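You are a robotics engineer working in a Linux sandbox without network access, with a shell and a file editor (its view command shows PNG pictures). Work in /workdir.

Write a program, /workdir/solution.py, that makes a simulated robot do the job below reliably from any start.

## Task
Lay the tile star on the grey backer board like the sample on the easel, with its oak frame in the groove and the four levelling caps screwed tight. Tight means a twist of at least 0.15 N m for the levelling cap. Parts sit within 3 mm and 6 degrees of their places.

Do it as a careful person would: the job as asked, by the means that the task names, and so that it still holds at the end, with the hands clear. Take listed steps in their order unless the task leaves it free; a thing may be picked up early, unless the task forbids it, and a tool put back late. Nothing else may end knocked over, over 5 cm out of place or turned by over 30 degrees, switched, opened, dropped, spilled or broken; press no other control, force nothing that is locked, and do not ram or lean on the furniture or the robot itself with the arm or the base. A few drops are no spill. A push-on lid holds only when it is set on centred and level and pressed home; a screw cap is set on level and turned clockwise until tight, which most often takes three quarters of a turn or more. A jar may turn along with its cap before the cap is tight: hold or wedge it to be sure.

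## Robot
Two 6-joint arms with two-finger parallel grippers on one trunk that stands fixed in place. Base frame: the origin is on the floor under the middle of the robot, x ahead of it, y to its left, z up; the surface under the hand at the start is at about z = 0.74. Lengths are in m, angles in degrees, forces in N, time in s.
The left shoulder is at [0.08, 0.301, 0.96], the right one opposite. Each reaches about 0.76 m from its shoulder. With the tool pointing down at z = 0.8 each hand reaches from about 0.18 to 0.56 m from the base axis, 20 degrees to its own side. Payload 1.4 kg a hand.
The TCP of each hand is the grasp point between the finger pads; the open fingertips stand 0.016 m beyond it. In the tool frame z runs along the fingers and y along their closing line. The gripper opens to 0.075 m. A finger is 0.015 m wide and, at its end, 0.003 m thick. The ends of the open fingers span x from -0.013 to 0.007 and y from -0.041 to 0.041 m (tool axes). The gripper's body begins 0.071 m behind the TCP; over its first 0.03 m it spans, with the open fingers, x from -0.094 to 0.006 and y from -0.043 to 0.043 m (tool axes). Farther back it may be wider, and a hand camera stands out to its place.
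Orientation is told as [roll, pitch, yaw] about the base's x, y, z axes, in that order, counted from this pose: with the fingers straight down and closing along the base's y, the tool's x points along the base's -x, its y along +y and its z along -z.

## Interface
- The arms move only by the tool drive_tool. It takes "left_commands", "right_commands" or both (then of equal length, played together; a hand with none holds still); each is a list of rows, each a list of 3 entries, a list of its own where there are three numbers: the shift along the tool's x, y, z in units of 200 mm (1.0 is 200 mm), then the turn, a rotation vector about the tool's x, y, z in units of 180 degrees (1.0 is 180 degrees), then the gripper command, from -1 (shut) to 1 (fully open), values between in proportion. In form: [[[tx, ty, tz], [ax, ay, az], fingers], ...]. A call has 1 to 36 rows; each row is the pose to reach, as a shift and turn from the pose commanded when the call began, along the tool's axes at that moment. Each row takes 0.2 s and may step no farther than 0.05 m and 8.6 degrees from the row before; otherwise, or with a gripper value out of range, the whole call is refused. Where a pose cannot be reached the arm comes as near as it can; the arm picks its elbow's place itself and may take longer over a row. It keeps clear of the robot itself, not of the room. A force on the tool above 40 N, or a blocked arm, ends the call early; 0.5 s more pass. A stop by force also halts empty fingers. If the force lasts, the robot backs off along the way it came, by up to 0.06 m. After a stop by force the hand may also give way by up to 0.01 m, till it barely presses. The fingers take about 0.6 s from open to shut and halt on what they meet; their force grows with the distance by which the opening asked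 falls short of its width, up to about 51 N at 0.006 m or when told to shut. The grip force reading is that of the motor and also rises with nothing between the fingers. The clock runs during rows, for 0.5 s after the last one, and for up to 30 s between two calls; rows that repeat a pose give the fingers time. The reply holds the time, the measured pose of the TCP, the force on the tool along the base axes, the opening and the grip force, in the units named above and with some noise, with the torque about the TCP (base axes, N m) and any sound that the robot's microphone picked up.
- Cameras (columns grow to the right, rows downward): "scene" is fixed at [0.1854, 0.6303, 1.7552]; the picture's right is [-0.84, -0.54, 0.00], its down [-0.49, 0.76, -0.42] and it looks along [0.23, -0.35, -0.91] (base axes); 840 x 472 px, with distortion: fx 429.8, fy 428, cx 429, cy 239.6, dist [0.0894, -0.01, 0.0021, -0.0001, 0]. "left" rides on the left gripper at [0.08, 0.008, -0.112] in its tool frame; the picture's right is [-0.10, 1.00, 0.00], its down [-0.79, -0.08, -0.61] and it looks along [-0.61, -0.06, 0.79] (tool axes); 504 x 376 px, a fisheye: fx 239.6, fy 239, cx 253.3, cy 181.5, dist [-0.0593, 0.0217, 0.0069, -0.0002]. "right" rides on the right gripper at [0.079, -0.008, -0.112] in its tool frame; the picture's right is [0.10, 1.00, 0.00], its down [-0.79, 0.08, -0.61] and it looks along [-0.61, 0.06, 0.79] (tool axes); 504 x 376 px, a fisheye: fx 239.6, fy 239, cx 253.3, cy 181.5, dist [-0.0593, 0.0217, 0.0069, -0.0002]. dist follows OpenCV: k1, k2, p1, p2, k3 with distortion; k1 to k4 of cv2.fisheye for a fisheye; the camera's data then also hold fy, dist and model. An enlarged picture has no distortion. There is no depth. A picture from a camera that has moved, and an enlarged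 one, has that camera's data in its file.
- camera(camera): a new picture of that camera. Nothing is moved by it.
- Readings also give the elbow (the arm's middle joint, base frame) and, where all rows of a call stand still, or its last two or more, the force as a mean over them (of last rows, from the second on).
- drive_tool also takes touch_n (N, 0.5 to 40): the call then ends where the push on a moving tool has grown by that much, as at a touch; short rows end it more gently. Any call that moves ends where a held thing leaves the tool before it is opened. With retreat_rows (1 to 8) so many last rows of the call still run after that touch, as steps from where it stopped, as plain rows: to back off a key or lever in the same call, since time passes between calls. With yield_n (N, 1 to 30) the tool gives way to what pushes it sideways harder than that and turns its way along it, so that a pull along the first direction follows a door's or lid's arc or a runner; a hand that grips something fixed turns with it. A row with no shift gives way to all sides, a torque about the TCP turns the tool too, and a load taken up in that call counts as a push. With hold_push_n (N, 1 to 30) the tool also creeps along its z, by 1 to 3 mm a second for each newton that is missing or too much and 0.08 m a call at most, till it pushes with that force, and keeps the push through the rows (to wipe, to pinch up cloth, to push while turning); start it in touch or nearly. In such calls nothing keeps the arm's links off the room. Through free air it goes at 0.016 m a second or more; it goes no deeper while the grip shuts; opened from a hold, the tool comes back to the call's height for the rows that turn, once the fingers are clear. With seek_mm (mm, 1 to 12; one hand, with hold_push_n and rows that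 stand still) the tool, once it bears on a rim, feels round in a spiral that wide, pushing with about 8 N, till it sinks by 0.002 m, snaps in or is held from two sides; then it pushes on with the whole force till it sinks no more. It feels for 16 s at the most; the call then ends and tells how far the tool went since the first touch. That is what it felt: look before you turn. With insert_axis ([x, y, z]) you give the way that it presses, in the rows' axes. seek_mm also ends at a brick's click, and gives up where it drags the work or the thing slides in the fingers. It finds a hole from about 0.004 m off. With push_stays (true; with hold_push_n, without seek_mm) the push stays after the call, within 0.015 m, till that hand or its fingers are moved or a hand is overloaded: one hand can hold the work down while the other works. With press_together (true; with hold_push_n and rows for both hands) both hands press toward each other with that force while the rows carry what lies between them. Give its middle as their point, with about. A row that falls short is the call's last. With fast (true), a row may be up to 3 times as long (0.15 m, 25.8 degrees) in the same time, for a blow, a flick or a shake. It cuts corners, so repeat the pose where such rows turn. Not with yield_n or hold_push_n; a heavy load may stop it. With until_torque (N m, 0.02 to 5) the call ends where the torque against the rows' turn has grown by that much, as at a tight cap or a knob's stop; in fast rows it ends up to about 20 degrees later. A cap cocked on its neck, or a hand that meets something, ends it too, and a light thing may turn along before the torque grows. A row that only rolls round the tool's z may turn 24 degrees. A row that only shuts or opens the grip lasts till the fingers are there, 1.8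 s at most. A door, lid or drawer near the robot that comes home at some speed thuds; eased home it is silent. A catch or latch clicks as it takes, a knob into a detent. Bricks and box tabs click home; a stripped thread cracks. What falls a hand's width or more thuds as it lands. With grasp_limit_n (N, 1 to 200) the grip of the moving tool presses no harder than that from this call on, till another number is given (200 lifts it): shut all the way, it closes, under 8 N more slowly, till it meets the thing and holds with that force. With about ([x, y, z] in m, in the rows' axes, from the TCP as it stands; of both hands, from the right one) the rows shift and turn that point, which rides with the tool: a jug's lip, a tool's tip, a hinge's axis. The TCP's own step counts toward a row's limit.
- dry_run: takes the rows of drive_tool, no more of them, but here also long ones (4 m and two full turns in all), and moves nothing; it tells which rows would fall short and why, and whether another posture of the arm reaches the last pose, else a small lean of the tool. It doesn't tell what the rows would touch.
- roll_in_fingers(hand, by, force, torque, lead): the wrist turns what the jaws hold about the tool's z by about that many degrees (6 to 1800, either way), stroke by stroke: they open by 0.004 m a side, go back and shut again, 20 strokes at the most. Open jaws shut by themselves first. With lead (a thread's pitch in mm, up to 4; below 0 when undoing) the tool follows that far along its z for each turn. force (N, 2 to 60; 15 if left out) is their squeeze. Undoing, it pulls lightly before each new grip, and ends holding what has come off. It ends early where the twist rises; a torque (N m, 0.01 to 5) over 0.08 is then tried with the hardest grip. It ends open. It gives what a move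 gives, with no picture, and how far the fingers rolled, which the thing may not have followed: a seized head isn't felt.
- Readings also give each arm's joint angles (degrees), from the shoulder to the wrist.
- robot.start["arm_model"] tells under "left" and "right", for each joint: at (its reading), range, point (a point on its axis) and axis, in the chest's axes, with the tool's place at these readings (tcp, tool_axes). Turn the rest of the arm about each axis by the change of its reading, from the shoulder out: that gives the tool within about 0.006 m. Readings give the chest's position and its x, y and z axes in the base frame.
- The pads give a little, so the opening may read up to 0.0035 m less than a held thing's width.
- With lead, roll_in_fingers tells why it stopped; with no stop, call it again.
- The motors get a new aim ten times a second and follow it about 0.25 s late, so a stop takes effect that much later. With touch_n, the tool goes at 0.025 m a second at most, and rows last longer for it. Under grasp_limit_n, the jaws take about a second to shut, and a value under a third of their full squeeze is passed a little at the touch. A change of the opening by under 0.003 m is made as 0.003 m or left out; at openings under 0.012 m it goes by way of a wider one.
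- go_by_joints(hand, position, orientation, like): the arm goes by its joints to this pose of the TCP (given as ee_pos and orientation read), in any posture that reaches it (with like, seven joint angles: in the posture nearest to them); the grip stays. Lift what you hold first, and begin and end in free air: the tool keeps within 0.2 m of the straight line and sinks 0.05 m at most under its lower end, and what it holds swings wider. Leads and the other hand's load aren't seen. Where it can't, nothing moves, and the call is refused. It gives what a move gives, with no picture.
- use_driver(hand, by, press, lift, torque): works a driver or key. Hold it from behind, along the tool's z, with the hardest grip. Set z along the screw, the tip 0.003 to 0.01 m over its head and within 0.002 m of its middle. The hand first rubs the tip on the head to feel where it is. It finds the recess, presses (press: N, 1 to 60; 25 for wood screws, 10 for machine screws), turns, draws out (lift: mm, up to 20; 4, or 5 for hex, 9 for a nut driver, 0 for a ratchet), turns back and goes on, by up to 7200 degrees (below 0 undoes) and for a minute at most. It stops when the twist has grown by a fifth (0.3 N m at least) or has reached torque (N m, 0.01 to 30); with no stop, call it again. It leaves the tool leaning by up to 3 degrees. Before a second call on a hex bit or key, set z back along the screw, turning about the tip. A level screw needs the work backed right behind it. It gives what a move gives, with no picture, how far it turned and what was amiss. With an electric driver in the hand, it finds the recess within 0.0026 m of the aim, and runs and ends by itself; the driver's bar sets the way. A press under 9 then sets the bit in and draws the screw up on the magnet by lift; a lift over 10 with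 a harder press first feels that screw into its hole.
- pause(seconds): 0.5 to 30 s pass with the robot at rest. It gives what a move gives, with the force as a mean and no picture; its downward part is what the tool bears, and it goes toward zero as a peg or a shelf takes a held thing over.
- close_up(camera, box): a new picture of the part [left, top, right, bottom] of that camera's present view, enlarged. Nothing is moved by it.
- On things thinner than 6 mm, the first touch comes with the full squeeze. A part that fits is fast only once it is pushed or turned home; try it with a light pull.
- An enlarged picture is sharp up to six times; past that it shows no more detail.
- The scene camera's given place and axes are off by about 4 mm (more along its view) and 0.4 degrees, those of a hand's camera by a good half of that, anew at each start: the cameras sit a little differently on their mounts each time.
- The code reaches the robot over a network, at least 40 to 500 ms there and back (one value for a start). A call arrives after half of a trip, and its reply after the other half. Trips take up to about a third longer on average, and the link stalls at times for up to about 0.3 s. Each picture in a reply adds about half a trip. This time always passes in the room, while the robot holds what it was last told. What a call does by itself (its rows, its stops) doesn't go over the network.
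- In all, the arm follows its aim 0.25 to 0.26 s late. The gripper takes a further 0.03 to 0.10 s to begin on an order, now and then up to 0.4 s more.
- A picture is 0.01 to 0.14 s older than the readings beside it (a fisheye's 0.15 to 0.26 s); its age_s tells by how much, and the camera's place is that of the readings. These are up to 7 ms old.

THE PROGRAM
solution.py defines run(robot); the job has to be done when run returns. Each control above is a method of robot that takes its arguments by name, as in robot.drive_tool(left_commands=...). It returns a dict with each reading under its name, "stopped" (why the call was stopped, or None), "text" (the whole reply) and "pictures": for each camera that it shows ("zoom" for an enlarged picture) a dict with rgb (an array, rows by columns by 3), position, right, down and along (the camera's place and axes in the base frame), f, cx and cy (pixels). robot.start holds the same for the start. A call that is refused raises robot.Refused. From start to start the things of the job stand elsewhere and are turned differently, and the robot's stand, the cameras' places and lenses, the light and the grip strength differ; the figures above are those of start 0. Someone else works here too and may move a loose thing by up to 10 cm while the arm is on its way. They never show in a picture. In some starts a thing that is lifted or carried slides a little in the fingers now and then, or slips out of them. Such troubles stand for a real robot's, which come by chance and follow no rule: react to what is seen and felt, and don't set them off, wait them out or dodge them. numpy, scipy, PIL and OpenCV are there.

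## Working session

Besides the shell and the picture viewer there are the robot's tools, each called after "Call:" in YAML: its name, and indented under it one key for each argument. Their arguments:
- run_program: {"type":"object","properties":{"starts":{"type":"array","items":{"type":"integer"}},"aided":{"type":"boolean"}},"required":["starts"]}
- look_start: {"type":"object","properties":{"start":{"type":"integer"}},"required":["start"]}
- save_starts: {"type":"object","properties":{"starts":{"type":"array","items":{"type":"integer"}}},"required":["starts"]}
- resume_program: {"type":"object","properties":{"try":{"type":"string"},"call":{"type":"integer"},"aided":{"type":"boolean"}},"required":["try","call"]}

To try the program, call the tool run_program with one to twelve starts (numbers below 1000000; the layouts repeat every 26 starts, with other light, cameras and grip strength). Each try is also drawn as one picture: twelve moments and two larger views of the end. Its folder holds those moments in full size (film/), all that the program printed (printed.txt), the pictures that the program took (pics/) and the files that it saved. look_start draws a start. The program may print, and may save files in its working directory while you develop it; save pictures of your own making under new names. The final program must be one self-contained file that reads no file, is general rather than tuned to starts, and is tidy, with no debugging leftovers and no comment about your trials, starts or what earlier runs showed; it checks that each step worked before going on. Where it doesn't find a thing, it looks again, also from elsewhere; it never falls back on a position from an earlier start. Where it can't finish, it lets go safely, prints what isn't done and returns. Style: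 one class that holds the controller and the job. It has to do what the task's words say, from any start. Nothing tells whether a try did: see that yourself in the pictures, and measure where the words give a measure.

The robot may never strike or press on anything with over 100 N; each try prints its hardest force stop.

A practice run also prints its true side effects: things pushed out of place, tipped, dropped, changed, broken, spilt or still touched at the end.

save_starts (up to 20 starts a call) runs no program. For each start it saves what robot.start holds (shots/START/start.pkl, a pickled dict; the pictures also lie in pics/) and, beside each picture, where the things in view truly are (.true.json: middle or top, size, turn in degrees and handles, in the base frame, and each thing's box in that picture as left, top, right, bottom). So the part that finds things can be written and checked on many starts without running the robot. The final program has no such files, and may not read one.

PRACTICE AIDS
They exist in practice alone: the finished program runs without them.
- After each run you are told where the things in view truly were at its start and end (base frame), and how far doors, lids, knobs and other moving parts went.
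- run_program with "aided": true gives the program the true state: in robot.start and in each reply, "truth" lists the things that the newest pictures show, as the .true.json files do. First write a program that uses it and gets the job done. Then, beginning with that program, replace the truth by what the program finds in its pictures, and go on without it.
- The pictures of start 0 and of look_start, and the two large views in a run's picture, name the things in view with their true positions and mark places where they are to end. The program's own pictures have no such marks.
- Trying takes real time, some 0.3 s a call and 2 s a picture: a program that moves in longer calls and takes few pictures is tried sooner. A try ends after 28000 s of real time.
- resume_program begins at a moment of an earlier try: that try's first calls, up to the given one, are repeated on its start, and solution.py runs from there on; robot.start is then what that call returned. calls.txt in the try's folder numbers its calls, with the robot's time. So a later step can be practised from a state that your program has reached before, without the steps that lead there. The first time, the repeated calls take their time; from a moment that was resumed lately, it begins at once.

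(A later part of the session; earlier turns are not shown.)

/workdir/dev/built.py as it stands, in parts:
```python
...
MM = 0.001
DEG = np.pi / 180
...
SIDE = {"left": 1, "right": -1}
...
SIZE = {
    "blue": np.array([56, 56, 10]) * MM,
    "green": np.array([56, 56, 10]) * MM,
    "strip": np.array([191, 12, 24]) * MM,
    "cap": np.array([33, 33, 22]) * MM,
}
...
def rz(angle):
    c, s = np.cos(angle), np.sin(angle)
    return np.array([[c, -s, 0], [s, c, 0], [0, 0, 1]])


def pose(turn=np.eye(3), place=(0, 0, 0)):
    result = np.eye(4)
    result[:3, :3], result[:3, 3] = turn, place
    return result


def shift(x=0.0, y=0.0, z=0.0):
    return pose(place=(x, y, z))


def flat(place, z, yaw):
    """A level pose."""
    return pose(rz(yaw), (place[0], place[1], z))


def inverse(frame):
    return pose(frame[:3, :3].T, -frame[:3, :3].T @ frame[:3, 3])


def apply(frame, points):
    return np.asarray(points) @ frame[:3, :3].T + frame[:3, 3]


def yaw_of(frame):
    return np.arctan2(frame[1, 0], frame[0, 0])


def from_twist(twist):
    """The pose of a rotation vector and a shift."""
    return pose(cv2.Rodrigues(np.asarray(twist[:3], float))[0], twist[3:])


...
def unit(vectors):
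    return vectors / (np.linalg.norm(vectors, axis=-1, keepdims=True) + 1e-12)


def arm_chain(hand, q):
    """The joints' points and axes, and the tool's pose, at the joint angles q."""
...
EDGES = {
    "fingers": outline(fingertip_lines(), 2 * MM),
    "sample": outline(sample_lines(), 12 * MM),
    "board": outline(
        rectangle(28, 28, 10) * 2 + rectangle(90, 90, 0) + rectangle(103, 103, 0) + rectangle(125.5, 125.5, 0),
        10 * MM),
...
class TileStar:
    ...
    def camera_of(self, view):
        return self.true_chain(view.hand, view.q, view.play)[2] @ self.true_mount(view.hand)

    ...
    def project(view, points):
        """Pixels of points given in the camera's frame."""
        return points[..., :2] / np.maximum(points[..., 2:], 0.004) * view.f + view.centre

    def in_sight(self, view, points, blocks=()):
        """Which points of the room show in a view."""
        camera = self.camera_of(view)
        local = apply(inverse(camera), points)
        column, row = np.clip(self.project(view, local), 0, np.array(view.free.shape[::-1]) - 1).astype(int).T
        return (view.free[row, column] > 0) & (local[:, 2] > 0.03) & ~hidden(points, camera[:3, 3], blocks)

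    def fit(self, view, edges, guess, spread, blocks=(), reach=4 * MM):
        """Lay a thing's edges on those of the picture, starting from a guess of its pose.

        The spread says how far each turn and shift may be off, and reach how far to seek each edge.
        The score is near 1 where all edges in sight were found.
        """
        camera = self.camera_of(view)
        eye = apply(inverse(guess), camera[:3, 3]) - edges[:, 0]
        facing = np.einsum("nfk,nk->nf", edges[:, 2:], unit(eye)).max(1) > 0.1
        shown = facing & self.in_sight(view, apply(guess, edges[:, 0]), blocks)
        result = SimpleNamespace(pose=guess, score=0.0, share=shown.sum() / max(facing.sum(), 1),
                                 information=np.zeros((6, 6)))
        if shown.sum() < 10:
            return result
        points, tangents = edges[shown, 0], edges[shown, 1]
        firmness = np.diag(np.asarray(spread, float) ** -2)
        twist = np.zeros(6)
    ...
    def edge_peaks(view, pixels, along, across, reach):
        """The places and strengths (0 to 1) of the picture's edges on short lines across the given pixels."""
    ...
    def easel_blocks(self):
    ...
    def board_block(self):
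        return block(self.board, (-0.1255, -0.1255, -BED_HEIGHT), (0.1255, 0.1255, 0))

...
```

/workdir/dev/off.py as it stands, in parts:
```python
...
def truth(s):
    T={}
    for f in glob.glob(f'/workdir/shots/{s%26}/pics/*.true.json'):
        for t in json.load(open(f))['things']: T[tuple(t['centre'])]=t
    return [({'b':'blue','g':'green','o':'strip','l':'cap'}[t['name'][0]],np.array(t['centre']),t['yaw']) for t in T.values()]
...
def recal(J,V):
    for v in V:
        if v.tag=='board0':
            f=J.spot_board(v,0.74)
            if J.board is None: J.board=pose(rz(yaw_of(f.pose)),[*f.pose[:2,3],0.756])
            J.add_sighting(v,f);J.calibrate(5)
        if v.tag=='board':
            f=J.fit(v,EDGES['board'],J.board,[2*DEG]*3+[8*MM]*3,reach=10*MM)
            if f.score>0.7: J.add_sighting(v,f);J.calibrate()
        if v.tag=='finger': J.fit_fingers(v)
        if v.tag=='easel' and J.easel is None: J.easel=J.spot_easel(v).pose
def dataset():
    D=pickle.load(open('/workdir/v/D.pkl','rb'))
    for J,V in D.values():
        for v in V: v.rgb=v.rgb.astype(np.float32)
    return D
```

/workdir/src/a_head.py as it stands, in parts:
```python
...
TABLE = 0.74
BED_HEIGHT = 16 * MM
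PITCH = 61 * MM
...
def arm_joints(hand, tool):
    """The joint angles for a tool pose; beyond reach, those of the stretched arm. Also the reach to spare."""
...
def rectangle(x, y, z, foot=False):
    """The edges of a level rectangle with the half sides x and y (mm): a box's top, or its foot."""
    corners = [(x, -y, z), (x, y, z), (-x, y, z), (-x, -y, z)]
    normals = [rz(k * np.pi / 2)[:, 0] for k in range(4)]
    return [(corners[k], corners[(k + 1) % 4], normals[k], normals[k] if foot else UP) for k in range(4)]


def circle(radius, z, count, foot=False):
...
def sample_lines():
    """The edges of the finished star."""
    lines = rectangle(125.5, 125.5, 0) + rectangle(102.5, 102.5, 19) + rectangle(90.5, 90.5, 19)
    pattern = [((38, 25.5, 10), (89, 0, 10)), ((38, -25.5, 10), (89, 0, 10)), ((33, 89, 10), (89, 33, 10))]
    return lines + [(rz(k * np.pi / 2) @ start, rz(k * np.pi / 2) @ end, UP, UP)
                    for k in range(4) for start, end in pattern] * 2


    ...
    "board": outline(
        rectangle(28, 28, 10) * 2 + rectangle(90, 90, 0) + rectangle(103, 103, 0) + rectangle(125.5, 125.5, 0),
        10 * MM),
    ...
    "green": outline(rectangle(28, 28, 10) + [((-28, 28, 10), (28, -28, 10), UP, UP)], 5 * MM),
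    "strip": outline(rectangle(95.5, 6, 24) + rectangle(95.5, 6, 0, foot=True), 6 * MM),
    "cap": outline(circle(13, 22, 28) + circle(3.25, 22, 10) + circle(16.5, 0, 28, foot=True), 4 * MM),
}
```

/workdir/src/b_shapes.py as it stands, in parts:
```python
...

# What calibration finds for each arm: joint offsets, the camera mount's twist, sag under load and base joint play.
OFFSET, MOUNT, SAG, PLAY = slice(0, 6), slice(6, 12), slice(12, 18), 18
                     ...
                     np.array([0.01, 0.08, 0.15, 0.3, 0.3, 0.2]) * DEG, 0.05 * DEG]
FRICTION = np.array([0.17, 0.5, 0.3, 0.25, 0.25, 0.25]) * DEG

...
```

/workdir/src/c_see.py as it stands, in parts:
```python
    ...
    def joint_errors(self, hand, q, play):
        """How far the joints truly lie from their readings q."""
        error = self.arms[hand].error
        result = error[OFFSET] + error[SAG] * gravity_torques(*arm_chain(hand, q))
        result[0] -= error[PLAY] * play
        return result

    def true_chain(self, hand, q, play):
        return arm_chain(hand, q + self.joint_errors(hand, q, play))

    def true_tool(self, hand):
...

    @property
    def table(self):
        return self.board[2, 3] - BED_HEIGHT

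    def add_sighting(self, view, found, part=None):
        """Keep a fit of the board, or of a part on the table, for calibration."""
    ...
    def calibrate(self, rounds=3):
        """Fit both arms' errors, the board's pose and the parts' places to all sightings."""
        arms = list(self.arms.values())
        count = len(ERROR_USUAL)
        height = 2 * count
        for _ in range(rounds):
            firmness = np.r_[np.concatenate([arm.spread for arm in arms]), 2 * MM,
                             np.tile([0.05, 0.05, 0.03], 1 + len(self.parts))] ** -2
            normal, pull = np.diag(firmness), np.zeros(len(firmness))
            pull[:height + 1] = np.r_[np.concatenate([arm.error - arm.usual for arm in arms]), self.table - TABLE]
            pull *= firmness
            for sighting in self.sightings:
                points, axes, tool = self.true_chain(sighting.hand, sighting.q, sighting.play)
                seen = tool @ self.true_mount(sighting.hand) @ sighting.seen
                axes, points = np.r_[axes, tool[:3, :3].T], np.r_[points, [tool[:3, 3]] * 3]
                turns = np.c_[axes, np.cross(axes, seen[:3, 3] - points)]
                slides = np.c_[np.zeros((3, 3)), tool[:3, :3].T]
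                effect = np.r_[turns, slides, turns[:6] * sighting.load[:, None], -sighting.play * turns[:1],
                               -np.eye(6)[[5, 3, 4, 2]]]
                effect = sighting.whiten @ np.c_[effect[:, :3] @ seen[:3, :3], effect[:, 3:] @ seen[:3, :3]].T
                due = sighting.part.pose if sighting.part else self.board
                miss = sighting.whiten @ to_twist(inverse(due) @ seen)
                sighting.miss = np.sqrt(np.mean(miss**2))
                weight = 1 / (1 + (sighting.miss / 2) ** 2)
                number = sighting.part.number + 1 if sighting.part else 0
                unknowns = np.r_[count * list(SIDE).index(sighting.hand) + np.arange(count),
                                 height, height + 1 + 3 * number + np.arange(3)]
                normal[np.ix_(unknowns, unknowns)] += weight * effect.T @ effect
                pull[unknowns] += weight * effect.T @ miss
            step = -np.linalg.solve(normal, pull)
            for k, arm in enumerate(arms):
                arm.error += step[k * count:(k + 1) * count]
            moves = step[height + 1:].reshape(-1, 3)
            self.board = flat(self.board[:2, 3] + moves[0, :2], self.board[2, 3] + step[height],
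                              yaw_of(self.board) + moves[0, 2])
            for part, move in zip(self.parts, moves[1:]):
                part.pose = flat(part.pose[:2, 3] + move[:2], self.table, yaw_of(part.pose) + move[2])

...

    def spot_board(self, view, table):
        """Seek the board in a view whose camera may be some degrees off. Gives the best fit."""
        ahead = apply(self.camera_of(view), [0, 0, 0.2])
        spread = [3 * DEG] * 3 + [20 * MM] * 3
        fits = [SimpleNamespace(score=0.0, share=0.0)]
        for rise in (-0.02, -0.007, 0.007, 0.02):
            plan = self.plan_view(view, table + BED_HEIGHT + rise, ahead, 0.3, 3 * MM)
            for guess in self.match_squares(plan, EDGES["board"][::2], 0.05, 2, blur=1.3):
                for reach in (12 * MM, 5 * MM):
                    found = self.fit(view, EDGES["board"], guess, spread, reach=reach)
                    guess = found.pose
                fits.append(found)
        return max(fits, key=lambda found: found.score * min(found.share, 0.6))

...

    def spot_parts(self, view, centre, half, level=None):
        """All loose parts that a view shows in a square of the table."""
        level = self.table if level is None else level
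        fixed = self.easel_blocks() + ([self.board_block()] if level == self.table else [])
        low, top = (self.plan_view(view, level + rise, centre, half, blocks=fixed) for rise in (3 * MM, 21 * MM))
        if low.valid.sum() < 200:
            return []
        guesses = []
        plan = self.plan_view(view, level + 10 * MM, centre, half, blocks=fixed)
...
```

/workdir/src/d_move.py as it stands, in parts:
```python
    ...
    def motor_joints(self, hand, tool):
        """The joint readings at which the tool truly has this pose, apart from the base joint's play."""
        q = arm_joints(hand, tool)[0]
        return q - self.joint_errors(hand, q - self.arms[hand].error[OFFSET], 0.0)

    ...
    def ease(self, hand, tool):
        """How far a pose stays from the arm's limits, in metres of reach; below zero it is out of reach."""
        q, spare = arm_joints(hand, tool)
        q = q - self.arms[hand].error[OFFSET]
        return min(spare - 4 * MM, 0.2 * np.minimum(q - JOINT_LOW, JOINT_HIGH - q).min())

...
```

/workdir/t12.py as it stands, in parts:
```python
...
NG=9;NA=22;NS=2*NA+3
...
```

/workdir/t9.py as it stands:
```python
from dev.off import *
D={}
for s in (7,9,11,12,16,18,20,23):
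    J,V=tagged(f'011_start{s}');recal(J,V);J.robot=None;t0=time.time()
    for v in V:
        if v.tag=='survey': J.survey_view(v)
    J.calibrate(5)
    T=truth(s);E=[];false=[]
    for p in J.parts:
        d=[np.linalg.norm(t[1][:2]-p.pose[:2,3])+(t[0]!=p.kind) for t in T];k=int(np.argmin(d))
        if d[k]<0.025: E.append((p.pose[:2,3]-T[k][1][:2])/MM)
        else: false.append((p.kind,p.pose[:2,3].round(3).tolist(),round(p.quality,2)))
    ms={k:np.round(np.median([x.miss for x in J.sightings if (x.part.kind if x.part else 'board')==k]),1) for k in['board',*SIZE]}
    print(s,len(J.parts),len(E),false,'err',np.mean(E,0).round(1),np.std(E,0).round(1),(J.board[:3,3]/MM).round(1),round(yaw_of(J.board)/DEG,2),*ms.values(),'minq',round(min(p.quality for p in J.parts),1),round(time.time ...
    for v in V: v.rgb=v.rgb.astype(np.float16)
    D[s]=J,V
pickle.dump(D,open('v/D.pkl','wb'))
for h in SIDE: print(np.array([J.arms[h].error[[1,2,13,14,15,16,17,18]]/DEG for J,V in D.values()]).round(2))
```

```bash
cd /workdir
cat > t13a.py <<'EOF'
# collect edge measurements for board and tiles
from dev.off import *
D=dataset();OB=[]
def meas(J,v,E,T,blocks=()):
    C=J.camera_of(v);eye=apply(inverse(T),C[:3,3])-E[:,0]
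    sh=(np.einsum('nfk,nk->nf',E[:,2:],unit(eye)).max(1)>.1)&J.in_sight(v,apply(T,E[:,0]),blocks)
    idx=np.nonzero(sh)[0];F=inverse(C)@T;u=J.project(v,apply(F,E[idx,0]));al=unit(J.project(v,apply(F,E[idx,0]+E[idx,1]*MM))-u);ac=al[:,::-1]*[1,-1]
    o,st=J.edge_peaks(v,u,al,ac,3.5);k=(st*np.exp(-.5*(o/2)**2)).argmax(1);r=np.arange(len(k));ok=st[r,k]>.5
    return idx[ok],((u+ac*o[r,k][:,None]-v.centre)/v.f)[ok],ac[ok],v.f
for s,(J,V) in D.items():
    T=truth(s)
    for x in J.sightings:
        v=[v for v in V if v.q is x.q or np.allclose(v.q,x.q,atol=1e-9) and v.hand==x.hand][0]
        P=J.camera_of(v)@x.seen
        if x.part is None: m=meas(J,v,EDGES['board'],P);due=None;kind='board'
        else:
            p=x.part;kind=p.kind;d=[np.linalg.norm(t[1][:2]-p.pose[:2,3])+(t[0]!=p.kind) for t in T];k=int(np.argmin(d))
            if x.miss>4: continue
            y=T[k][2]*DEG;y+=np.round((yaw_of(P)-y)/(np.pi/2))*np.pi/2
            due=flat(T[k][1],0.74,yaw_of(P) if kind=='cap' else y);m=meas(J,v,EDGES[kind],P,J.easel_blocks()+[J.board_block()])
        OB.append((s,x.hand,x.q,x.play,x.load,kind,due,*m))
pickle.dump((OB,{s:({h:(a.mount,a.error) for h,a in J.arms.items()},J.board) for s,(J,V) in D.items()}),open('v/E.pkl','wb'));print(len(OB))
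EOF
OMP_NUM_THREADS=1 timeout 570 python3 t13a.py
cat > t13.py <<'EOF'
from dev.off import *
OB,ST=pickle.load(open('v/E.pkl','rb'));SS=list(ST)
pg=pickle.load(open('v/G.pkl','rb'))[0]
G=['yw','yz','bw','bz','gw','gz','ow','oz','tw','tz','sl','sw','sz','ct','cz','cf','cfz','s2','s3','s4','s5','s6','p2','p3','p4','p5','p6','ua','fa']
gs=np.r_[[2*MM]*17,np.array([.3,.3,1,2,2])*DEG,[.2*DEG]*5,[float(sys.argv[1])*MM]*2];NG=len(G);NA=25;NS=2*NA+3
asp=np.r_[np.array([1,1.5,1.5,4,3,3])*DEG,[.3*DEG]*3,[.3*MM]*3,np.array([.01,.03,.05,.15,.2,.1])*DEG,.05*DEG,.02,.02,.01,float(sys.argv[2]),1e-3,1e-3]
def pts(kind,g):
    E=EDGES[kind];P=E[:,0].copy();m=np.abs(P[:,:2]).max(1)
    if kind=='board':
        for k,w in enumerate((28,90,103,125.5)):
            i=np.abs(m-w*MM)<1e-4;P[i,:2]*=1+g[2*k]/(w*MM);P[i,2]+=g[2*k+1]
    elif kind=='strip': P[:,0]*=1+g[10]/.0955;P[:,1]*=1+g[11]/.006;P[:,2]*=1+g[12]/.024
    elif kind=='cap':
        r=np.hypot(*P[:,:2].T);i=np.abs(r-.013)<1e-3;P[i,:2]*=1+g[13]/.013;P[P[:,2]>.01,2]+=g[14];i=r>.015;P[i,:2]*=1+g[15]/.0165;P[i,2]+=g[16]
    else: P[:,:2]*=1+g[8]/.028;P[:,2]+=g[9]
    return P
def one(o,g,e,b,PP):
    s,hand,q,play,load,kind,due,idx,u,ac,f=o
    q=q+e[:6]+(e[12:18]+np.r_[0,g[17:22]])*load+np.r_[0,g[22:27]]*np.tanh(load/.03);q[0]-=e[18]*play
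    pt,ax,T=arm_chain(hand,q);T=T.copy();T[:3,3]+=unit(pt[2]-pt[1])*g[27]+unit(pt[3]-pt[2])*g[28]+e[19:22]
    C=T@from_twist(e[6:12])@ST[s][0][hand][0]
    X=apply(inverse(C)@(due if due is not None else flat(b,.756,b[2])),PP[kind][idx])
    return ((X[:,:2]/X[:,2:]*(1+e[22])+e[23:25]*0-u)*ac).sum(1)*f
p=np.zeros(NG+len(SS)*NS);u0=p.copy();sp=np.r_[gs,np.tile(np.r_[asp,asp,.05,.05,.03],len(SS))]
for n,s in enumerate(SS):
    for h,hand in enumerate(SIDE):
        u0[NG+n*NS+h*NA:][[9,10,11,18]]=*ST[s][0][hand][1][9:12],.14*DEG
        p[NG+n*NS+h*NA:][:19]=ST[s][0][hand][1];p[NG+n*NS+h*NA:][12:18]=0
    B=ST[s][1];p[NG+n*NS+2*NA:][:3]=u0[NG+n*NS+2*NA:][:3]=*B[:2,3],yaw_of(B)
for it,soft in enumerate([30,10,3,1.5,1,1]):
    H=np.diag(sp**-2.);gr=(p-u0)/sp**2;g=p[:NG];R={}
    PP={k:pts(k,g) for k in ['board',*SIZE]};PG=[{k:pts(k,g+d*1e-6) for k in PP} for d in np.eye(NG)]
    for o in OB:
        if len(o[7])<8: continue
        n=SS.index(o[0]);h=list(SIDE).index(o[1]);ie=NG+n*NS+h*NA+np.arange(NA);ib=NG+n*NS+2*NA+np.arange(3);e=p[ie];b=p[ib]
        r=one(o,g,e,b,PP)
        A=np.array([one(o,g+d*1e-6,e,b,P)-r for d,P in zip(np.eye(NG),PG)]+[one(o,g,e+d*1e-6,b,PP)-r for d in np.eye(NA)]+[one(o,g,e,b+d*1e-6,PP)-r for d in np.eye(3)]).T/1e-6
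        # per view nuisance: small random pose noise
        N=A[:,NG+np.r_[6:12]]*np.r_[[.03*DEG]*3,[.15*MM]*3]
        if o[6] is not None: N=np.c_[N,A[:,NG+np.r_[19,20]]*.3*MM,np.array([one(o[:6]+(o[6]@pose(rz(1e-6)),)+o[7:],g,e,b,PP)-r]).T/1e-6*.3*DEG]
        if o[5]=='strip': N=np.c_[N,np.array([one(o[:6]+(o[6]@shift(1e-6),)+o[7:],g,e,b,PP)-r]).T/1e-6*.5*MM]
        w=np.ones(len(r))/.5**2
        for _ in range(2):
            K=np.linalg.inv(N.T*w@N+np.eye(N.shape[1]));z=K@(N.T@(w*r));rr=r-N@z;w=1/(1+(rr/soft)**2)/.5**2
        K=np.linalg.inv(N.T*w@N+np.eye(N.shape[1]));AW=A.T*w;AW=AW-(AW@N)@K@(N.T*w);ii=np.r_[np.arange(NG),ie,ib]
        ww=1/(1+(z@z/len(z))/9/soft**2)
        H[np.ix_(ii,ii)]+=ww*AW@A;gr[ii]+=ww*AW@r;R.setdefault(o[5],[]).append((np.median(np.abs(r)),np.median(np.abs(rr)),np.sqrt(z@z/len(z))))
    p=p-np.linalg.solve(H,gr)
print({k:np.median(v,0).round(2).tolist() for k,v in R.items()})
sd=np.sqrt(np.diag(np.linalg.inv(H)));un=np.r_[[MM]*17,[DEG]*10,MM,MM]
print(' '.join(f'{k}={a:.2f}±{b:.2f}' for k,a,b in zip(G,p[:NG]/un,sd[:NG]/un)))
P=p[NG:].reshape(len(SS),NS);E=np.r_[P[:,:NA],P[:,NA:2*NA]];np.set_printoptions(precision=2)
X=np.c_[E[:,[0,1,2,3,4,5,6,7,8,13,14,15,16,18]]/DEG,E[:,19:23]/MM];print(X if len(sys.argv)>3 else np.array([X.mean(0),X.std(0)]));print((P[:,-3:]/[MM,MM,DEG]).round(1).T)
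pickle.dump((p,E),open('v/P.pkl','wb'))
EOF
(OMP_NUM_THREADS=1 timeout 570 python3 t13.py 0.001 0.00001 > v/o1.txt 2>&1 &); OMP_NUM_THREADS=1 timeout 570 python3 t13.py 2 0.01 v; sleep 3; cat v/o1.txt
```

```text
444
{'board': [0.32, 0.15, 1.35], 'blue': [0.35, 0.17, 0.56], 'cap': [0.52, 0.27, 0.62], 'strip': [0.52, 0.22, 0.72], 'green': [0.38, 0.15, 0.57]}
yw=-0.05±0.01 yz=2.02±0.11 bw=-0.48±0.02 bz=2.23±0.11 gw=-0.52±0.03 gz=2.04±0.11 ow=-0.52±0.03 oz=2.18±0.11 tw=-0.07±0.01 tz=1.02±0.10 sl=-0.18±0.06 sw=-0.17±0.01 sz=0.41±0.04 ct=-0.51±0.01 cz=0.50±0.12 cf=-0.21±0.05 cfz=0.96±0.16 s2=0.09±0.01 s3=-0.16±0.02 s4=0.75±0.05 s5=1.35±0.13 s6=0.99±1.92 p2=-0.32±0.18 p3=0.35±0.18 p4=0.03±0.01 p5=0.06±0.01 p6=0.30±0.06 ua=-1.88±0.15 fa=-0.30±0.11
[[-0.32 -1.49  1.42  0.96  0.14  0.35 -0.05 -0.25 -0.26  0.02 -0.04  0.03  0.38  0.13  8.36  0.69  0.74  1.35]
 [-0.24 -1.64  1.96  2.74  1.18 -2.53 -0.39 -0.44  0.04  0.03 -0.09  0.07 -0.03  0.16 16.3  -4.57  0.8   2.19]
 [-0.24 -1.41  1.01 -0.23  0.39  2.31 -0.34 -0.3   0.07  0.    0.02 -0.14  0.27  0.16  1.99  1.61  0.95  0.45]
 [ 0.11 -1.12  0.72  2.02 -0.35 -0.6   0.09  0.14  0.15  0.    0.02  0.15 -0.26  0.17  9.68 -0.48  0.97  2.54]
 [ 0.19 -1.86  1.69  3.09 -1.64 -4.62 -0.04 -0.64  0.25  0.04 -0.02  0.01  0.12  0.11 20.06 -0.18 -2.06  2.42]
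 [ 0.02 -0.82  1.2   1.27 -0.8   1.44 -0.15 -0.49 -0.05  0.01  0.02  0.01  0.05  0.14 11.12  1.14  3.45 -1.84]
 [ 0.14 -1.59  1.84 -0.92 -1.44 -4.   -0.06 -0.25  0.1   0.02 -0.07  0.1  -0.04  0.12  3.31  0.03  2.12  0.62]
 [ 0.14 -0.97  1.52  1.29 -1.07  2.07 -0.21 -0.43 -0.19  0.01 -0.02 -0.14  0.37  0.14 12.91  0.91  2.82 -1.94]
 [ 0.08 -0.31  0.59 -0.2  -0.35 -1.76  0.04 -0.34 -0.21 -0.04  0.03 -0.06 -0.25  0.12  1.94 -0.36  4.36  0.3 ]
 [-0.2  -0.32  0.87  3.92  0.17  0.97 -0.03 -0.17 -0.3  -0.03  0.04  0.02  0.13  0.15 20.54  1.23  2.41  1.68]
 [-0.06 -1.91  1.9  -0.6   0.89  0.88  0.   -0.1  -0.38  0.01  0.   -0.04  0.12  0.13  4.73 -1.06  1.51  0.56]
 [ 0.48 -1.5   1.94  1.54 -1.27  0.54 -0.05 -0.13 -0.1   0.   -0.08  0.05 -0.1   0.13 12.39  2.52  0.61 -0.54]
 [-0.18 -1.43  1.96  1.05  0.95  0.99 -0.12 -0.33 -0.44  0.02 -0.06 -0.04 -0.04  0.13 12.06 -1.07  2.58  0.08]
 [ 0.52 -0.55 -0.01 -2.59 -1.43 -2.84 -0.04 -0.1  -0.12 -0.03  0.11 -0.06 -0.28  0.13 -9.9  -0.82  4.8   1.5 ]
 [ 0.65 -0.44  0.43  1.06 -2.4  -0.04  0.12 -0.07 -0.   -0.03  0.03  0.05 -0.03  0.12  5.94  3.95  2.97  0.61]
 [ 0.2  -0.8   0.66 -0.5  -0.6  -1.46  0.14 -0.24 -0.19 -0.03  0.1  -0.01 -0.36  0.14  1.84 -0.14  3.67  1.06]]
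[[515.  515.3 564.7 465.1 515.6 464.9 465.2 465. ]
 [-39.6  10.2 -39.9 -39.5   9.9 -39.6  10.2 -89.9]
 [ -0.1   0.   -0.   -0.   -0.   -0.   -0.1  -0. ]]
{'board': [0.33, 0.16, 1.34], 'blue': [0.35, 0.17, 0.59], 'cap': [0.53, 0.26, 0.63], 'strip': [0.54, 0.22, 0.73], 'green': [0.38, 0.16, 0.63]}
yw=-0.03±0.01 yz=1.69±0.11 bw=-0.40±0.02 bz=1.88±0.11 gw=-0.43±0.02 gz=1.70±0.11 ow=-0.41±0.03 oz=1.84±0.11 tw=-0.07±0.01 tz=0.99±0.10 sl=-0.21±0.06 sw=-0.17±0.01 sz=0.42±0.04 ct=-0.51±0.01 cz=0.46±0.11 cf=-0.21±0.05 cfz=0.93±0.16 s2=0.09±0.01 s3=-0.13±0.02 s4=0.50±0.05 s5=1.43±0.13 s6=1.04±1.92 p2=-0.38±0.18 p3=0.37±0.18 p4=0.13±0.01 p5=0.05±0.01 p6=0.31±0.06 ua=-0.00±0.00 fa=-0.00±0.00
[[ 0.07 -1.32  1.29  0.92 -0.48 -0.5  -0.07 -0.29 -0.09  0.   -0.    0.    0.    0.14  8.34  0.31 -0.35  0.  ]
 [ 0.27  0.5   0.61  1.61  1.01  2.06  0.14  0.19  0.22  0.02  0.05  0.12  0.22  0.02  7.57  1.78  1.45  0.  ]]
[[515.2 515.8 565.2 465.2 516.1 465.  465.3 465.1]
 [-39.6  10.3 -40.  -39.7   9.8 -39.6  10.2 -90. ]
 [ -0.1   0.    0.   -0.   -0.   -0.   -0.1  -0. ]]
```

```bash
cd /workdir && sed -e 's/\[\.2\*DEG\]\*5/[1e-7]*5/' -e 's/np.array(\[.3,.3,1,2,2\])/np.array([.3,.3,1,2,1e-5])/' t13.py > t13b.py && OMP_NUM_THREADS=1 timeout 570 python3 t13b.py 0.001 0.00001 && python3 - <<'EOF'
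import pickle,numpy as np
from dev.off import *
p,E=pickle.load(open('v/P.pkl','rb'))
q0=np.array([0,5,100,75,0,0])*DEG
print(np.array([(arm_chain('left',q0+e[:6])[2]-arm_chain('left',q0)[2])[:3,3]+e[19:22] for e in E]).round(4).T*1e3)
print(np.corrcoef(E[:,:6].T).round(1))
EOF
```

```text
{'board': [0.35, 0.15, 1.57], 'blue': [0.35, 0.18, 0.56], 'cap': [0.51, 0.27, 0.63], 'strip': [0.53, 0.22, 0.74], 'green': [0.4, 0.16, 0.64]}
yw=-0.03±0.01 yz=1.55±0.11 bw=-0.41±0.02 bz=1.74±0.11 gw=-0.44±0.02 gz=1.55±0.11 ow=-0.42±0.03 oz=1.69±0.11 tw=-0.07±0.01 tz=1.01±0.10 sl=-0.23±0.06 sw=-0.17±0.01 sz=0.43±0.04 ct=-0.51±0.01 cz=0.53±0.11 cf=-0.21±0.05 cfz=0.99±0.16 s2=0.11±0.01 s3=-0.18±0.02 s4=0.89±0.04 s5=1.88±0.08 s6=0.00±0.00 p2=-0.00±0.00 p3=0.00±0.00 p4=0.00±0.00 p5=0.00±0.00 p6=0.00±0.00 ua=-0.00±0.00 fa=-0.00±0.00
[[ 0.08 -1.8   1.7   1.08 -0.49 -0.51 -0.08 -0.29 -0.1   0.   -0.    0.    0.    0.14  8.42  0.29 -1.08  0.  ]
 [ 0.28  0.49  0.61  1.61  1.02  2.05  0.14  0.18  0.26  0.02  0.06  0.07  0.22  0.02  7.58  1.78  1.47  0.  ]]
[[515.6 515.9 565.5 465.7 516.3 465.4 465.8 465.6]
 [-39.5  10.2 -39.9 -39.7   9.9 -39.6  10.2 -90. ]
 [ -0.    0.    0.   -0.   -0.1  -0.   -0.1  -0. ]]
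[[-5.9 -6.6 -5.4 -4.7 -3.1 -2.3 -4.2 -2.3 -2.6 -2.8 -4.2 -6.2 -3.9 -2.  -3.5 -2.5]
 [-0.1  0.2  0.2 -0.2 -0.2 -1.9 -0.2 -2.9  0.   0.   0.2 -0.  -0.1 -0.8 -0.6 -0.2]
 [-0.2  0.7  0.2  2.4 -0.5  2.1 -1.   0.7  1.5  1.7  0.2 -1.4  0.3  3.3  2.2  1.6]]
[[ 1.   0.3 -0.4 -0.3 -0.9 -0.3]
 [ 0.3  1.  -0.9 -0.  -0.3  0. ]
 [-0.4 -0.9  1.   0.3  0.4  0.1]
 [-0.3 -0.   0.3  1.   0.1  0.1]
 [-0.9 -0.3  0.4  0.1  1.   0.3]
 [-0.3  0.   0.1  0.1  0.3  1. ]]
```

```bash
cd /workdir && python3 - <<'EOF'
import re
def sub(f,a,b,n=1):
    s=open(f).read();assert a in s,(f,a);open(f,'w').write(s.replace(a,b))
sub('src/a_head.py','BED_HEIGHT = 16 * MM','BED_HEIGHT = 17 * MM')
sub('src/a_head.py','rectangle(125.5, 125.5, 0) + rectangle(102.5, 102.5, 19) + rectangle(90.5, 90.5, 19)','rectangle(125, 125, 0) + rectangle(102, 102, 19) + rectangle(90, 90, 19)')
sub('src/a_head.py','rectangle(90, 90, 0) + rectangle(103, 103, 0) + rectangle(125.5, 125.5, 0)','rectangle(89.5, 89.5, 0) + rectangle(102.5, 102.5, 0) + rectangle(125, 125, 0)')
sub('src/a_head.py','circle(13, 22, 28) + circle(3.25, 22, 10) + circle(16.5, 0, 28, foot=True)','circle(12.5, 22, 28) + circle(3.25, 22, 10) + circle(16.3, 0.5, 28, foot=True)')
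sub('src/a_head.py','rectangle(95.5, 6, 24) + rectangle(95.5, 6, 0, foot=True)','rectangle(95.4, 5.9, 24) + rectangle(95.4, 5.9, 0, foot=True)')
s=open('src/b_shapes.py').read()
i=s.index('# What calibration finds');j=s.index('FRICTION =')
s=s[:i]+'''# What calibration finds for each arm: joint offsets, the camera mount's twist, sag under load,
# play in the base joint and the shift of the arm's base.
OFFSET, MOUNT, SAG, PLAY, BASE = slice(0, 6), slice(6, 12), slice(12, 18), 18, slice(19, 22)
ERROR_USUAL = np.r_[np.array([0, -1.8, 1.7, 1, 0, 0]) * DEG, np.zeros(6),
                    np.array([0, 0.11, -0.18, 0.89, 1.8, 0]) * DEG, 0.14 * DEG, np.array([8, 0, 0]) * MM]
ERROR_SPREAD = np.r_[np.array([0.5, 0.8, 0.8, 3, 2, 3]) * DEG, [0.3 * DEG] * 3, [3 * MM] * 3,
                     np.array([0.01, 0.04, 0.08, 0.15, 0.3, 0.1]) * DEG, 0.03 * DEG, np.array([12, 4, 8]) * MM]
'''+s[j:]
open('src/b_shapes.py','w').write(s)
sub('src/c_see.py','''        return arm_chain(hand, q + self.joint_errors(hand, q, play))
''','''        points, axes, tool = arm_chain(hand, q + self.joint_errors(hand, q, play))
        base = self.arms[hand].error[BASE]
        return points + base, axes, shift(*base) @ tool
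''')
sub('src/c_see.py','''    @property
    def table(self):
        return self.board[2, 3] - BED_HEIGHT

''','')
sub('src/c_see.py','''        height = 2 * count
''','''        first = 2 * count
''')
sub('src/c_see.py','''for arm in arms]), 2 * MM,
''','''for arm in arms]),
''')
sub('src/c_see.py',"pull[:height + 1] = np.r_[np.concatenate([arm.error - arm.usual for arm in arms]), self.table - TABLE]","pull[:first] = np.concatenate([arm.error - arm.usual for arm in arms])")
sub('src/c_see.py',"-np.eye(6)[[5, 3, 4, 2]]]","np.eye(6)[3:], -np.eye(6)[[3, 4, 2]]]")
sub('src/c_see.py',"height, height + 1 + 3 * number + np.arange(3)]","first + 3 * number + np.arange(3)]")
sub('src/c_see.py',"step[height + 1:]","step[first:]")
sub('src/c_see.py','''self.board[2, 3] + step[height],
                              yaw_of''','''TABLE + BED_HEIGHT, yaw_of''')
s=open('src/c_see.py').read().replace('self.table','TABLE').replace('0.1255','0.125').replace('def spot_board(self, view, table)','def spot_board(self, view)').replace('view, table + BED','view, TABLE + BED').replace('half, level=None):','half, level=TABLE):').replace("        level = TABLE if level is None else level\n","")
open('src/c_see.py','w').write(s)
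sub('src/d_move.py','''        q = arm_joints(hand, tool)[0]
        return q - self''','''        q = arm_joints(hand, shift(*-self.arms[hand].error[BASE]) @ tool)[0]
        return q - self''')
sub('src/d_move.py','q, spare = arm_joints(hand, tool)','q, spare = arm_joints(hand, shift(*-self.arms[hand].error[BASE]) @ tool)')
sub('dev/off.py','J.spot_board(v,0.74)','J.spot_board(v)');sub('dev/off.py','0.756','0.757')
sub('t9.py','[1,2,13,14,15,16,17,18]','[0,1,2,3,13,14,15,16,18]')
EOF
OMP_NUM_THREADS=1 timeout 570 python3 t9.py 2>&1 | sed 's/np.float64//g'
```

```text
7 16 16 [] err [3.1 0.5] [0.9 0.7] [518.4 -39.1 757. ] 0.08 1.0 0.2 0.3 0.5 0.2 minq 1.8 9
9 16 16 [] err [-9.2  2.6] [1.5 1.6] [505.8  13.2 757. ] 0.23 1.3 0.2 0.2 0.8 0.2 minq 1.9 9
11 16 16 [] err [5.4 1.4] [1.  1.2] [570.9 -38.6 757. ] 0.19 1.0 0.3 0.3 0.6 0.4 minq 1.4 9
12 16 16 [] err [-3.2 -3.3] [1.8 1.1] [462.1 -42.8 757. ] -0.37 0.8 0.1 0.3 0.8 0.2 minq 2.5 9
16 16 16 [] err [-7.7  1. ] [1.5 1.8] [508.4  11.3 757. ] 0.09 1.5 0.6 0.7 1.6 0.4 minq 2.5 9
18 16 16 [] err [ 7.4 -1.6] [1.2 1.1] [472.6 -41.1 757. ] -0.21 0.9 0.3 0.2 0.5 0.3 minq 1.0 9
20 16 16 [] err [ 3.4 -4.4] [1.8 1.3] [469.1   5.5 757. ] -0.48 0.8 0.1 0.1 0.5 0.2 minq 2.5 10
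23 16 16 [] err [ 0.2 -1.7] [1.2 1. ] [465.2 -91.8 757. ] -0.19 1.0 0.2 0.2 1.0 0.3 minq 1.9 9
[[-0.22 -2.    1.75  0.97  0.12 -0.19  0.97  2.04  0.13]
 [-0.21 -1.85  2.03  2.81  0.12 -0.23  0.85  1.72  0.16]
 [-0.03 -1.76  1.61 -0.24  0.1  -0.19  0.88  1.85  0.16]
 [-0.33 -1.48  1.24  2.15  0.1  -0.2   0.95  1.59  0.16]
 [ 0.12 -2.29  1.77  3.08  0.14 -0.14  1.01  1.92  0.13]
 [-0.22 -1.97  1.55  1.53  0.13 -0.12  1.01  1.84  0.13]
 [-0.31 -2.2   1.99 -0.79  0.12 -0.19  0.97  1.8   0.13]
 [-0.15 -2.19  1.89  1.69  0.14 -0.19  0.89  1.96  0.14]]
[[ 0.26 -1.11  1.23  0.04  0.08 -0.19  0.88  1.73  0.13]
 [ 0.13 -0.68  1.4   3.98  0.08 -0.19  0.84  1.89  0.16]
 [ 0.12 -1.87  1.9  -0.32  0.09 -0.17  0.91  1.81  0.14]
 [ 0.29 -2.08  1.97  1.78  0.11 -0.19  0.98  1.79  0.13]
 [ 0.05 -2.07  1.93  1.43  0.12 -0.18  0.93  1.78  0.13]
 [ 0.34 -1.1   0.88 -2.42  0.08 -0.18  0.84  1.66  0.14]
 [ 0.31 -1.08  1.03  1.21  0.09 -0.2   0.96  1.87  0.13]
 [ 0.14 -1.5   1.39 -0.28  0.08 -0.15  0.96  1.58  0.14]]
```

```bash
cd /workdir
cat > t14.py <<'EOF'
from dev.off import *
X=[];Y=[];S=[]
for s in (7,9,11,12,16,18,20,23):
    L=pickle.load(open(f'runs/011_start{s}/log.pkl','rb'));x=[];y=[]
    for (n0,a0,r),(n,a,_) in zip(L,L[1:]):
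        if n=='note' and 'aim' in a and 'left_ee_pos' in r:
            h=a['h'];q=a['q'];c=arm_joints(h,a['aim'])[0];P,A,T=arm_chain(h,q)
            f=np.array(r.get(h+'_mean force',r[h+'_contact_force']));m=np.array(r[h+'_moment'])
            x.append(c-q);y.append(np.cross(A,T[:3,3]-P)@f+A@m)
    x=np.array(x);y=np.array(y);X.append(x);Y.append(y)
    print(s,(x*y).sum(0)/(x*x).sum(0))
X=np.concatenate(X);Y=np.concatenate(Y)
for j in range(6): print(j,np.polyfit(X[:,j],Y[:,j],1),np.corrcoef(X[:,j],Y[:,j])[0,1].round(2),np.median(np.abs(X[:,j]))/DEG,np.median(np.abs(Y[:,j])))
print(r['text'])
EOF
OMP_NUM_THREADS=1 python3 t14.py
```

```text
7 [-29.1545  22.6983 -25.2016  -6.1283   3.4865  -0.0191]
9 [ -0.1267  14.7137 -43.339   11.3928   3.4411   3.2238]
11 [ -0.0674  -1.2211  10.326  -33.8597  -2.8675  -5.1325]
12 [-61.6737  18.0295 -35.4508  31.2348   4.7595   2.9338]
16 [ 13.1293   1.1181 -45.3066  36.6159  -0.8858   0.0194]
18 [-18.0821  12.4206 -15.2906   7.0942   0.6869   2.3048]
20 [-33.2478  10.6935 -32.746   30.918    5.6081  -4.6989]
23 [ -8.4315  40.3171 -73.7705  47.4876  -2.9451  -0.31  ]
0 [-15.103   -0.0366] -0.19 0.15345820711035146 0.16666000000000009
1 [14.5549  0.0292] 0.17 0.3221336824528312 0.29726823427493443
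2 [-32.1928  -0.0914] -0.24 0.31667205685571775 0.6318650581676637
3 [15.2802 -0.0393] 0.18 0.24412200377305288 0.4690384153414234
4 [ 1.7498 -0.008 ] 0.08 0.1495437157180409 0.05605806091555988
5 [-0.2612 -0.004 ] -0.02 0.14678970472319033 0.033322102904630564
1.00 times; it has an f, cx and cy of its own
```

```bash
cd /workdir && python3 - <<'EOF'
from dev.off import *
D=dataset();J,V=D[23];ims=[]
caps=[p for p in J.parts if p.kind=='cap']
best=[]
for p in caps:
    for v in V:
        if J.in_sight(v,apply(p.pose,[[0,0,.01]]))[0]: best.append((np.linalg.norm(J.camera_of(v)[:3,3]-p.pose[:3,3]),v,p))
best.sort(key=lambda b:b[0])
for d,v,p in best[:2]:
    u=J.project(v,apply(inverse(J.camera_of(v))@p.pose,[0,0,.011])).astype(int);im=cv2.imread(v.file)
    ims.append(cv2.resize(im[max(u[1]-40,0):u[1]+40,max(u[0]-40,0):u[0]+40],(400,400),interpolation=cv2.INTER_CUBIC))
v=[v for v in V if v.tag=='board'][-1];ims.append(cv2.resize(cv2.imread(v.file),(490,400)))
cv2.imwrite('v/a.png',np.hstack(ims))
EOF
```

```text
(no output)
```

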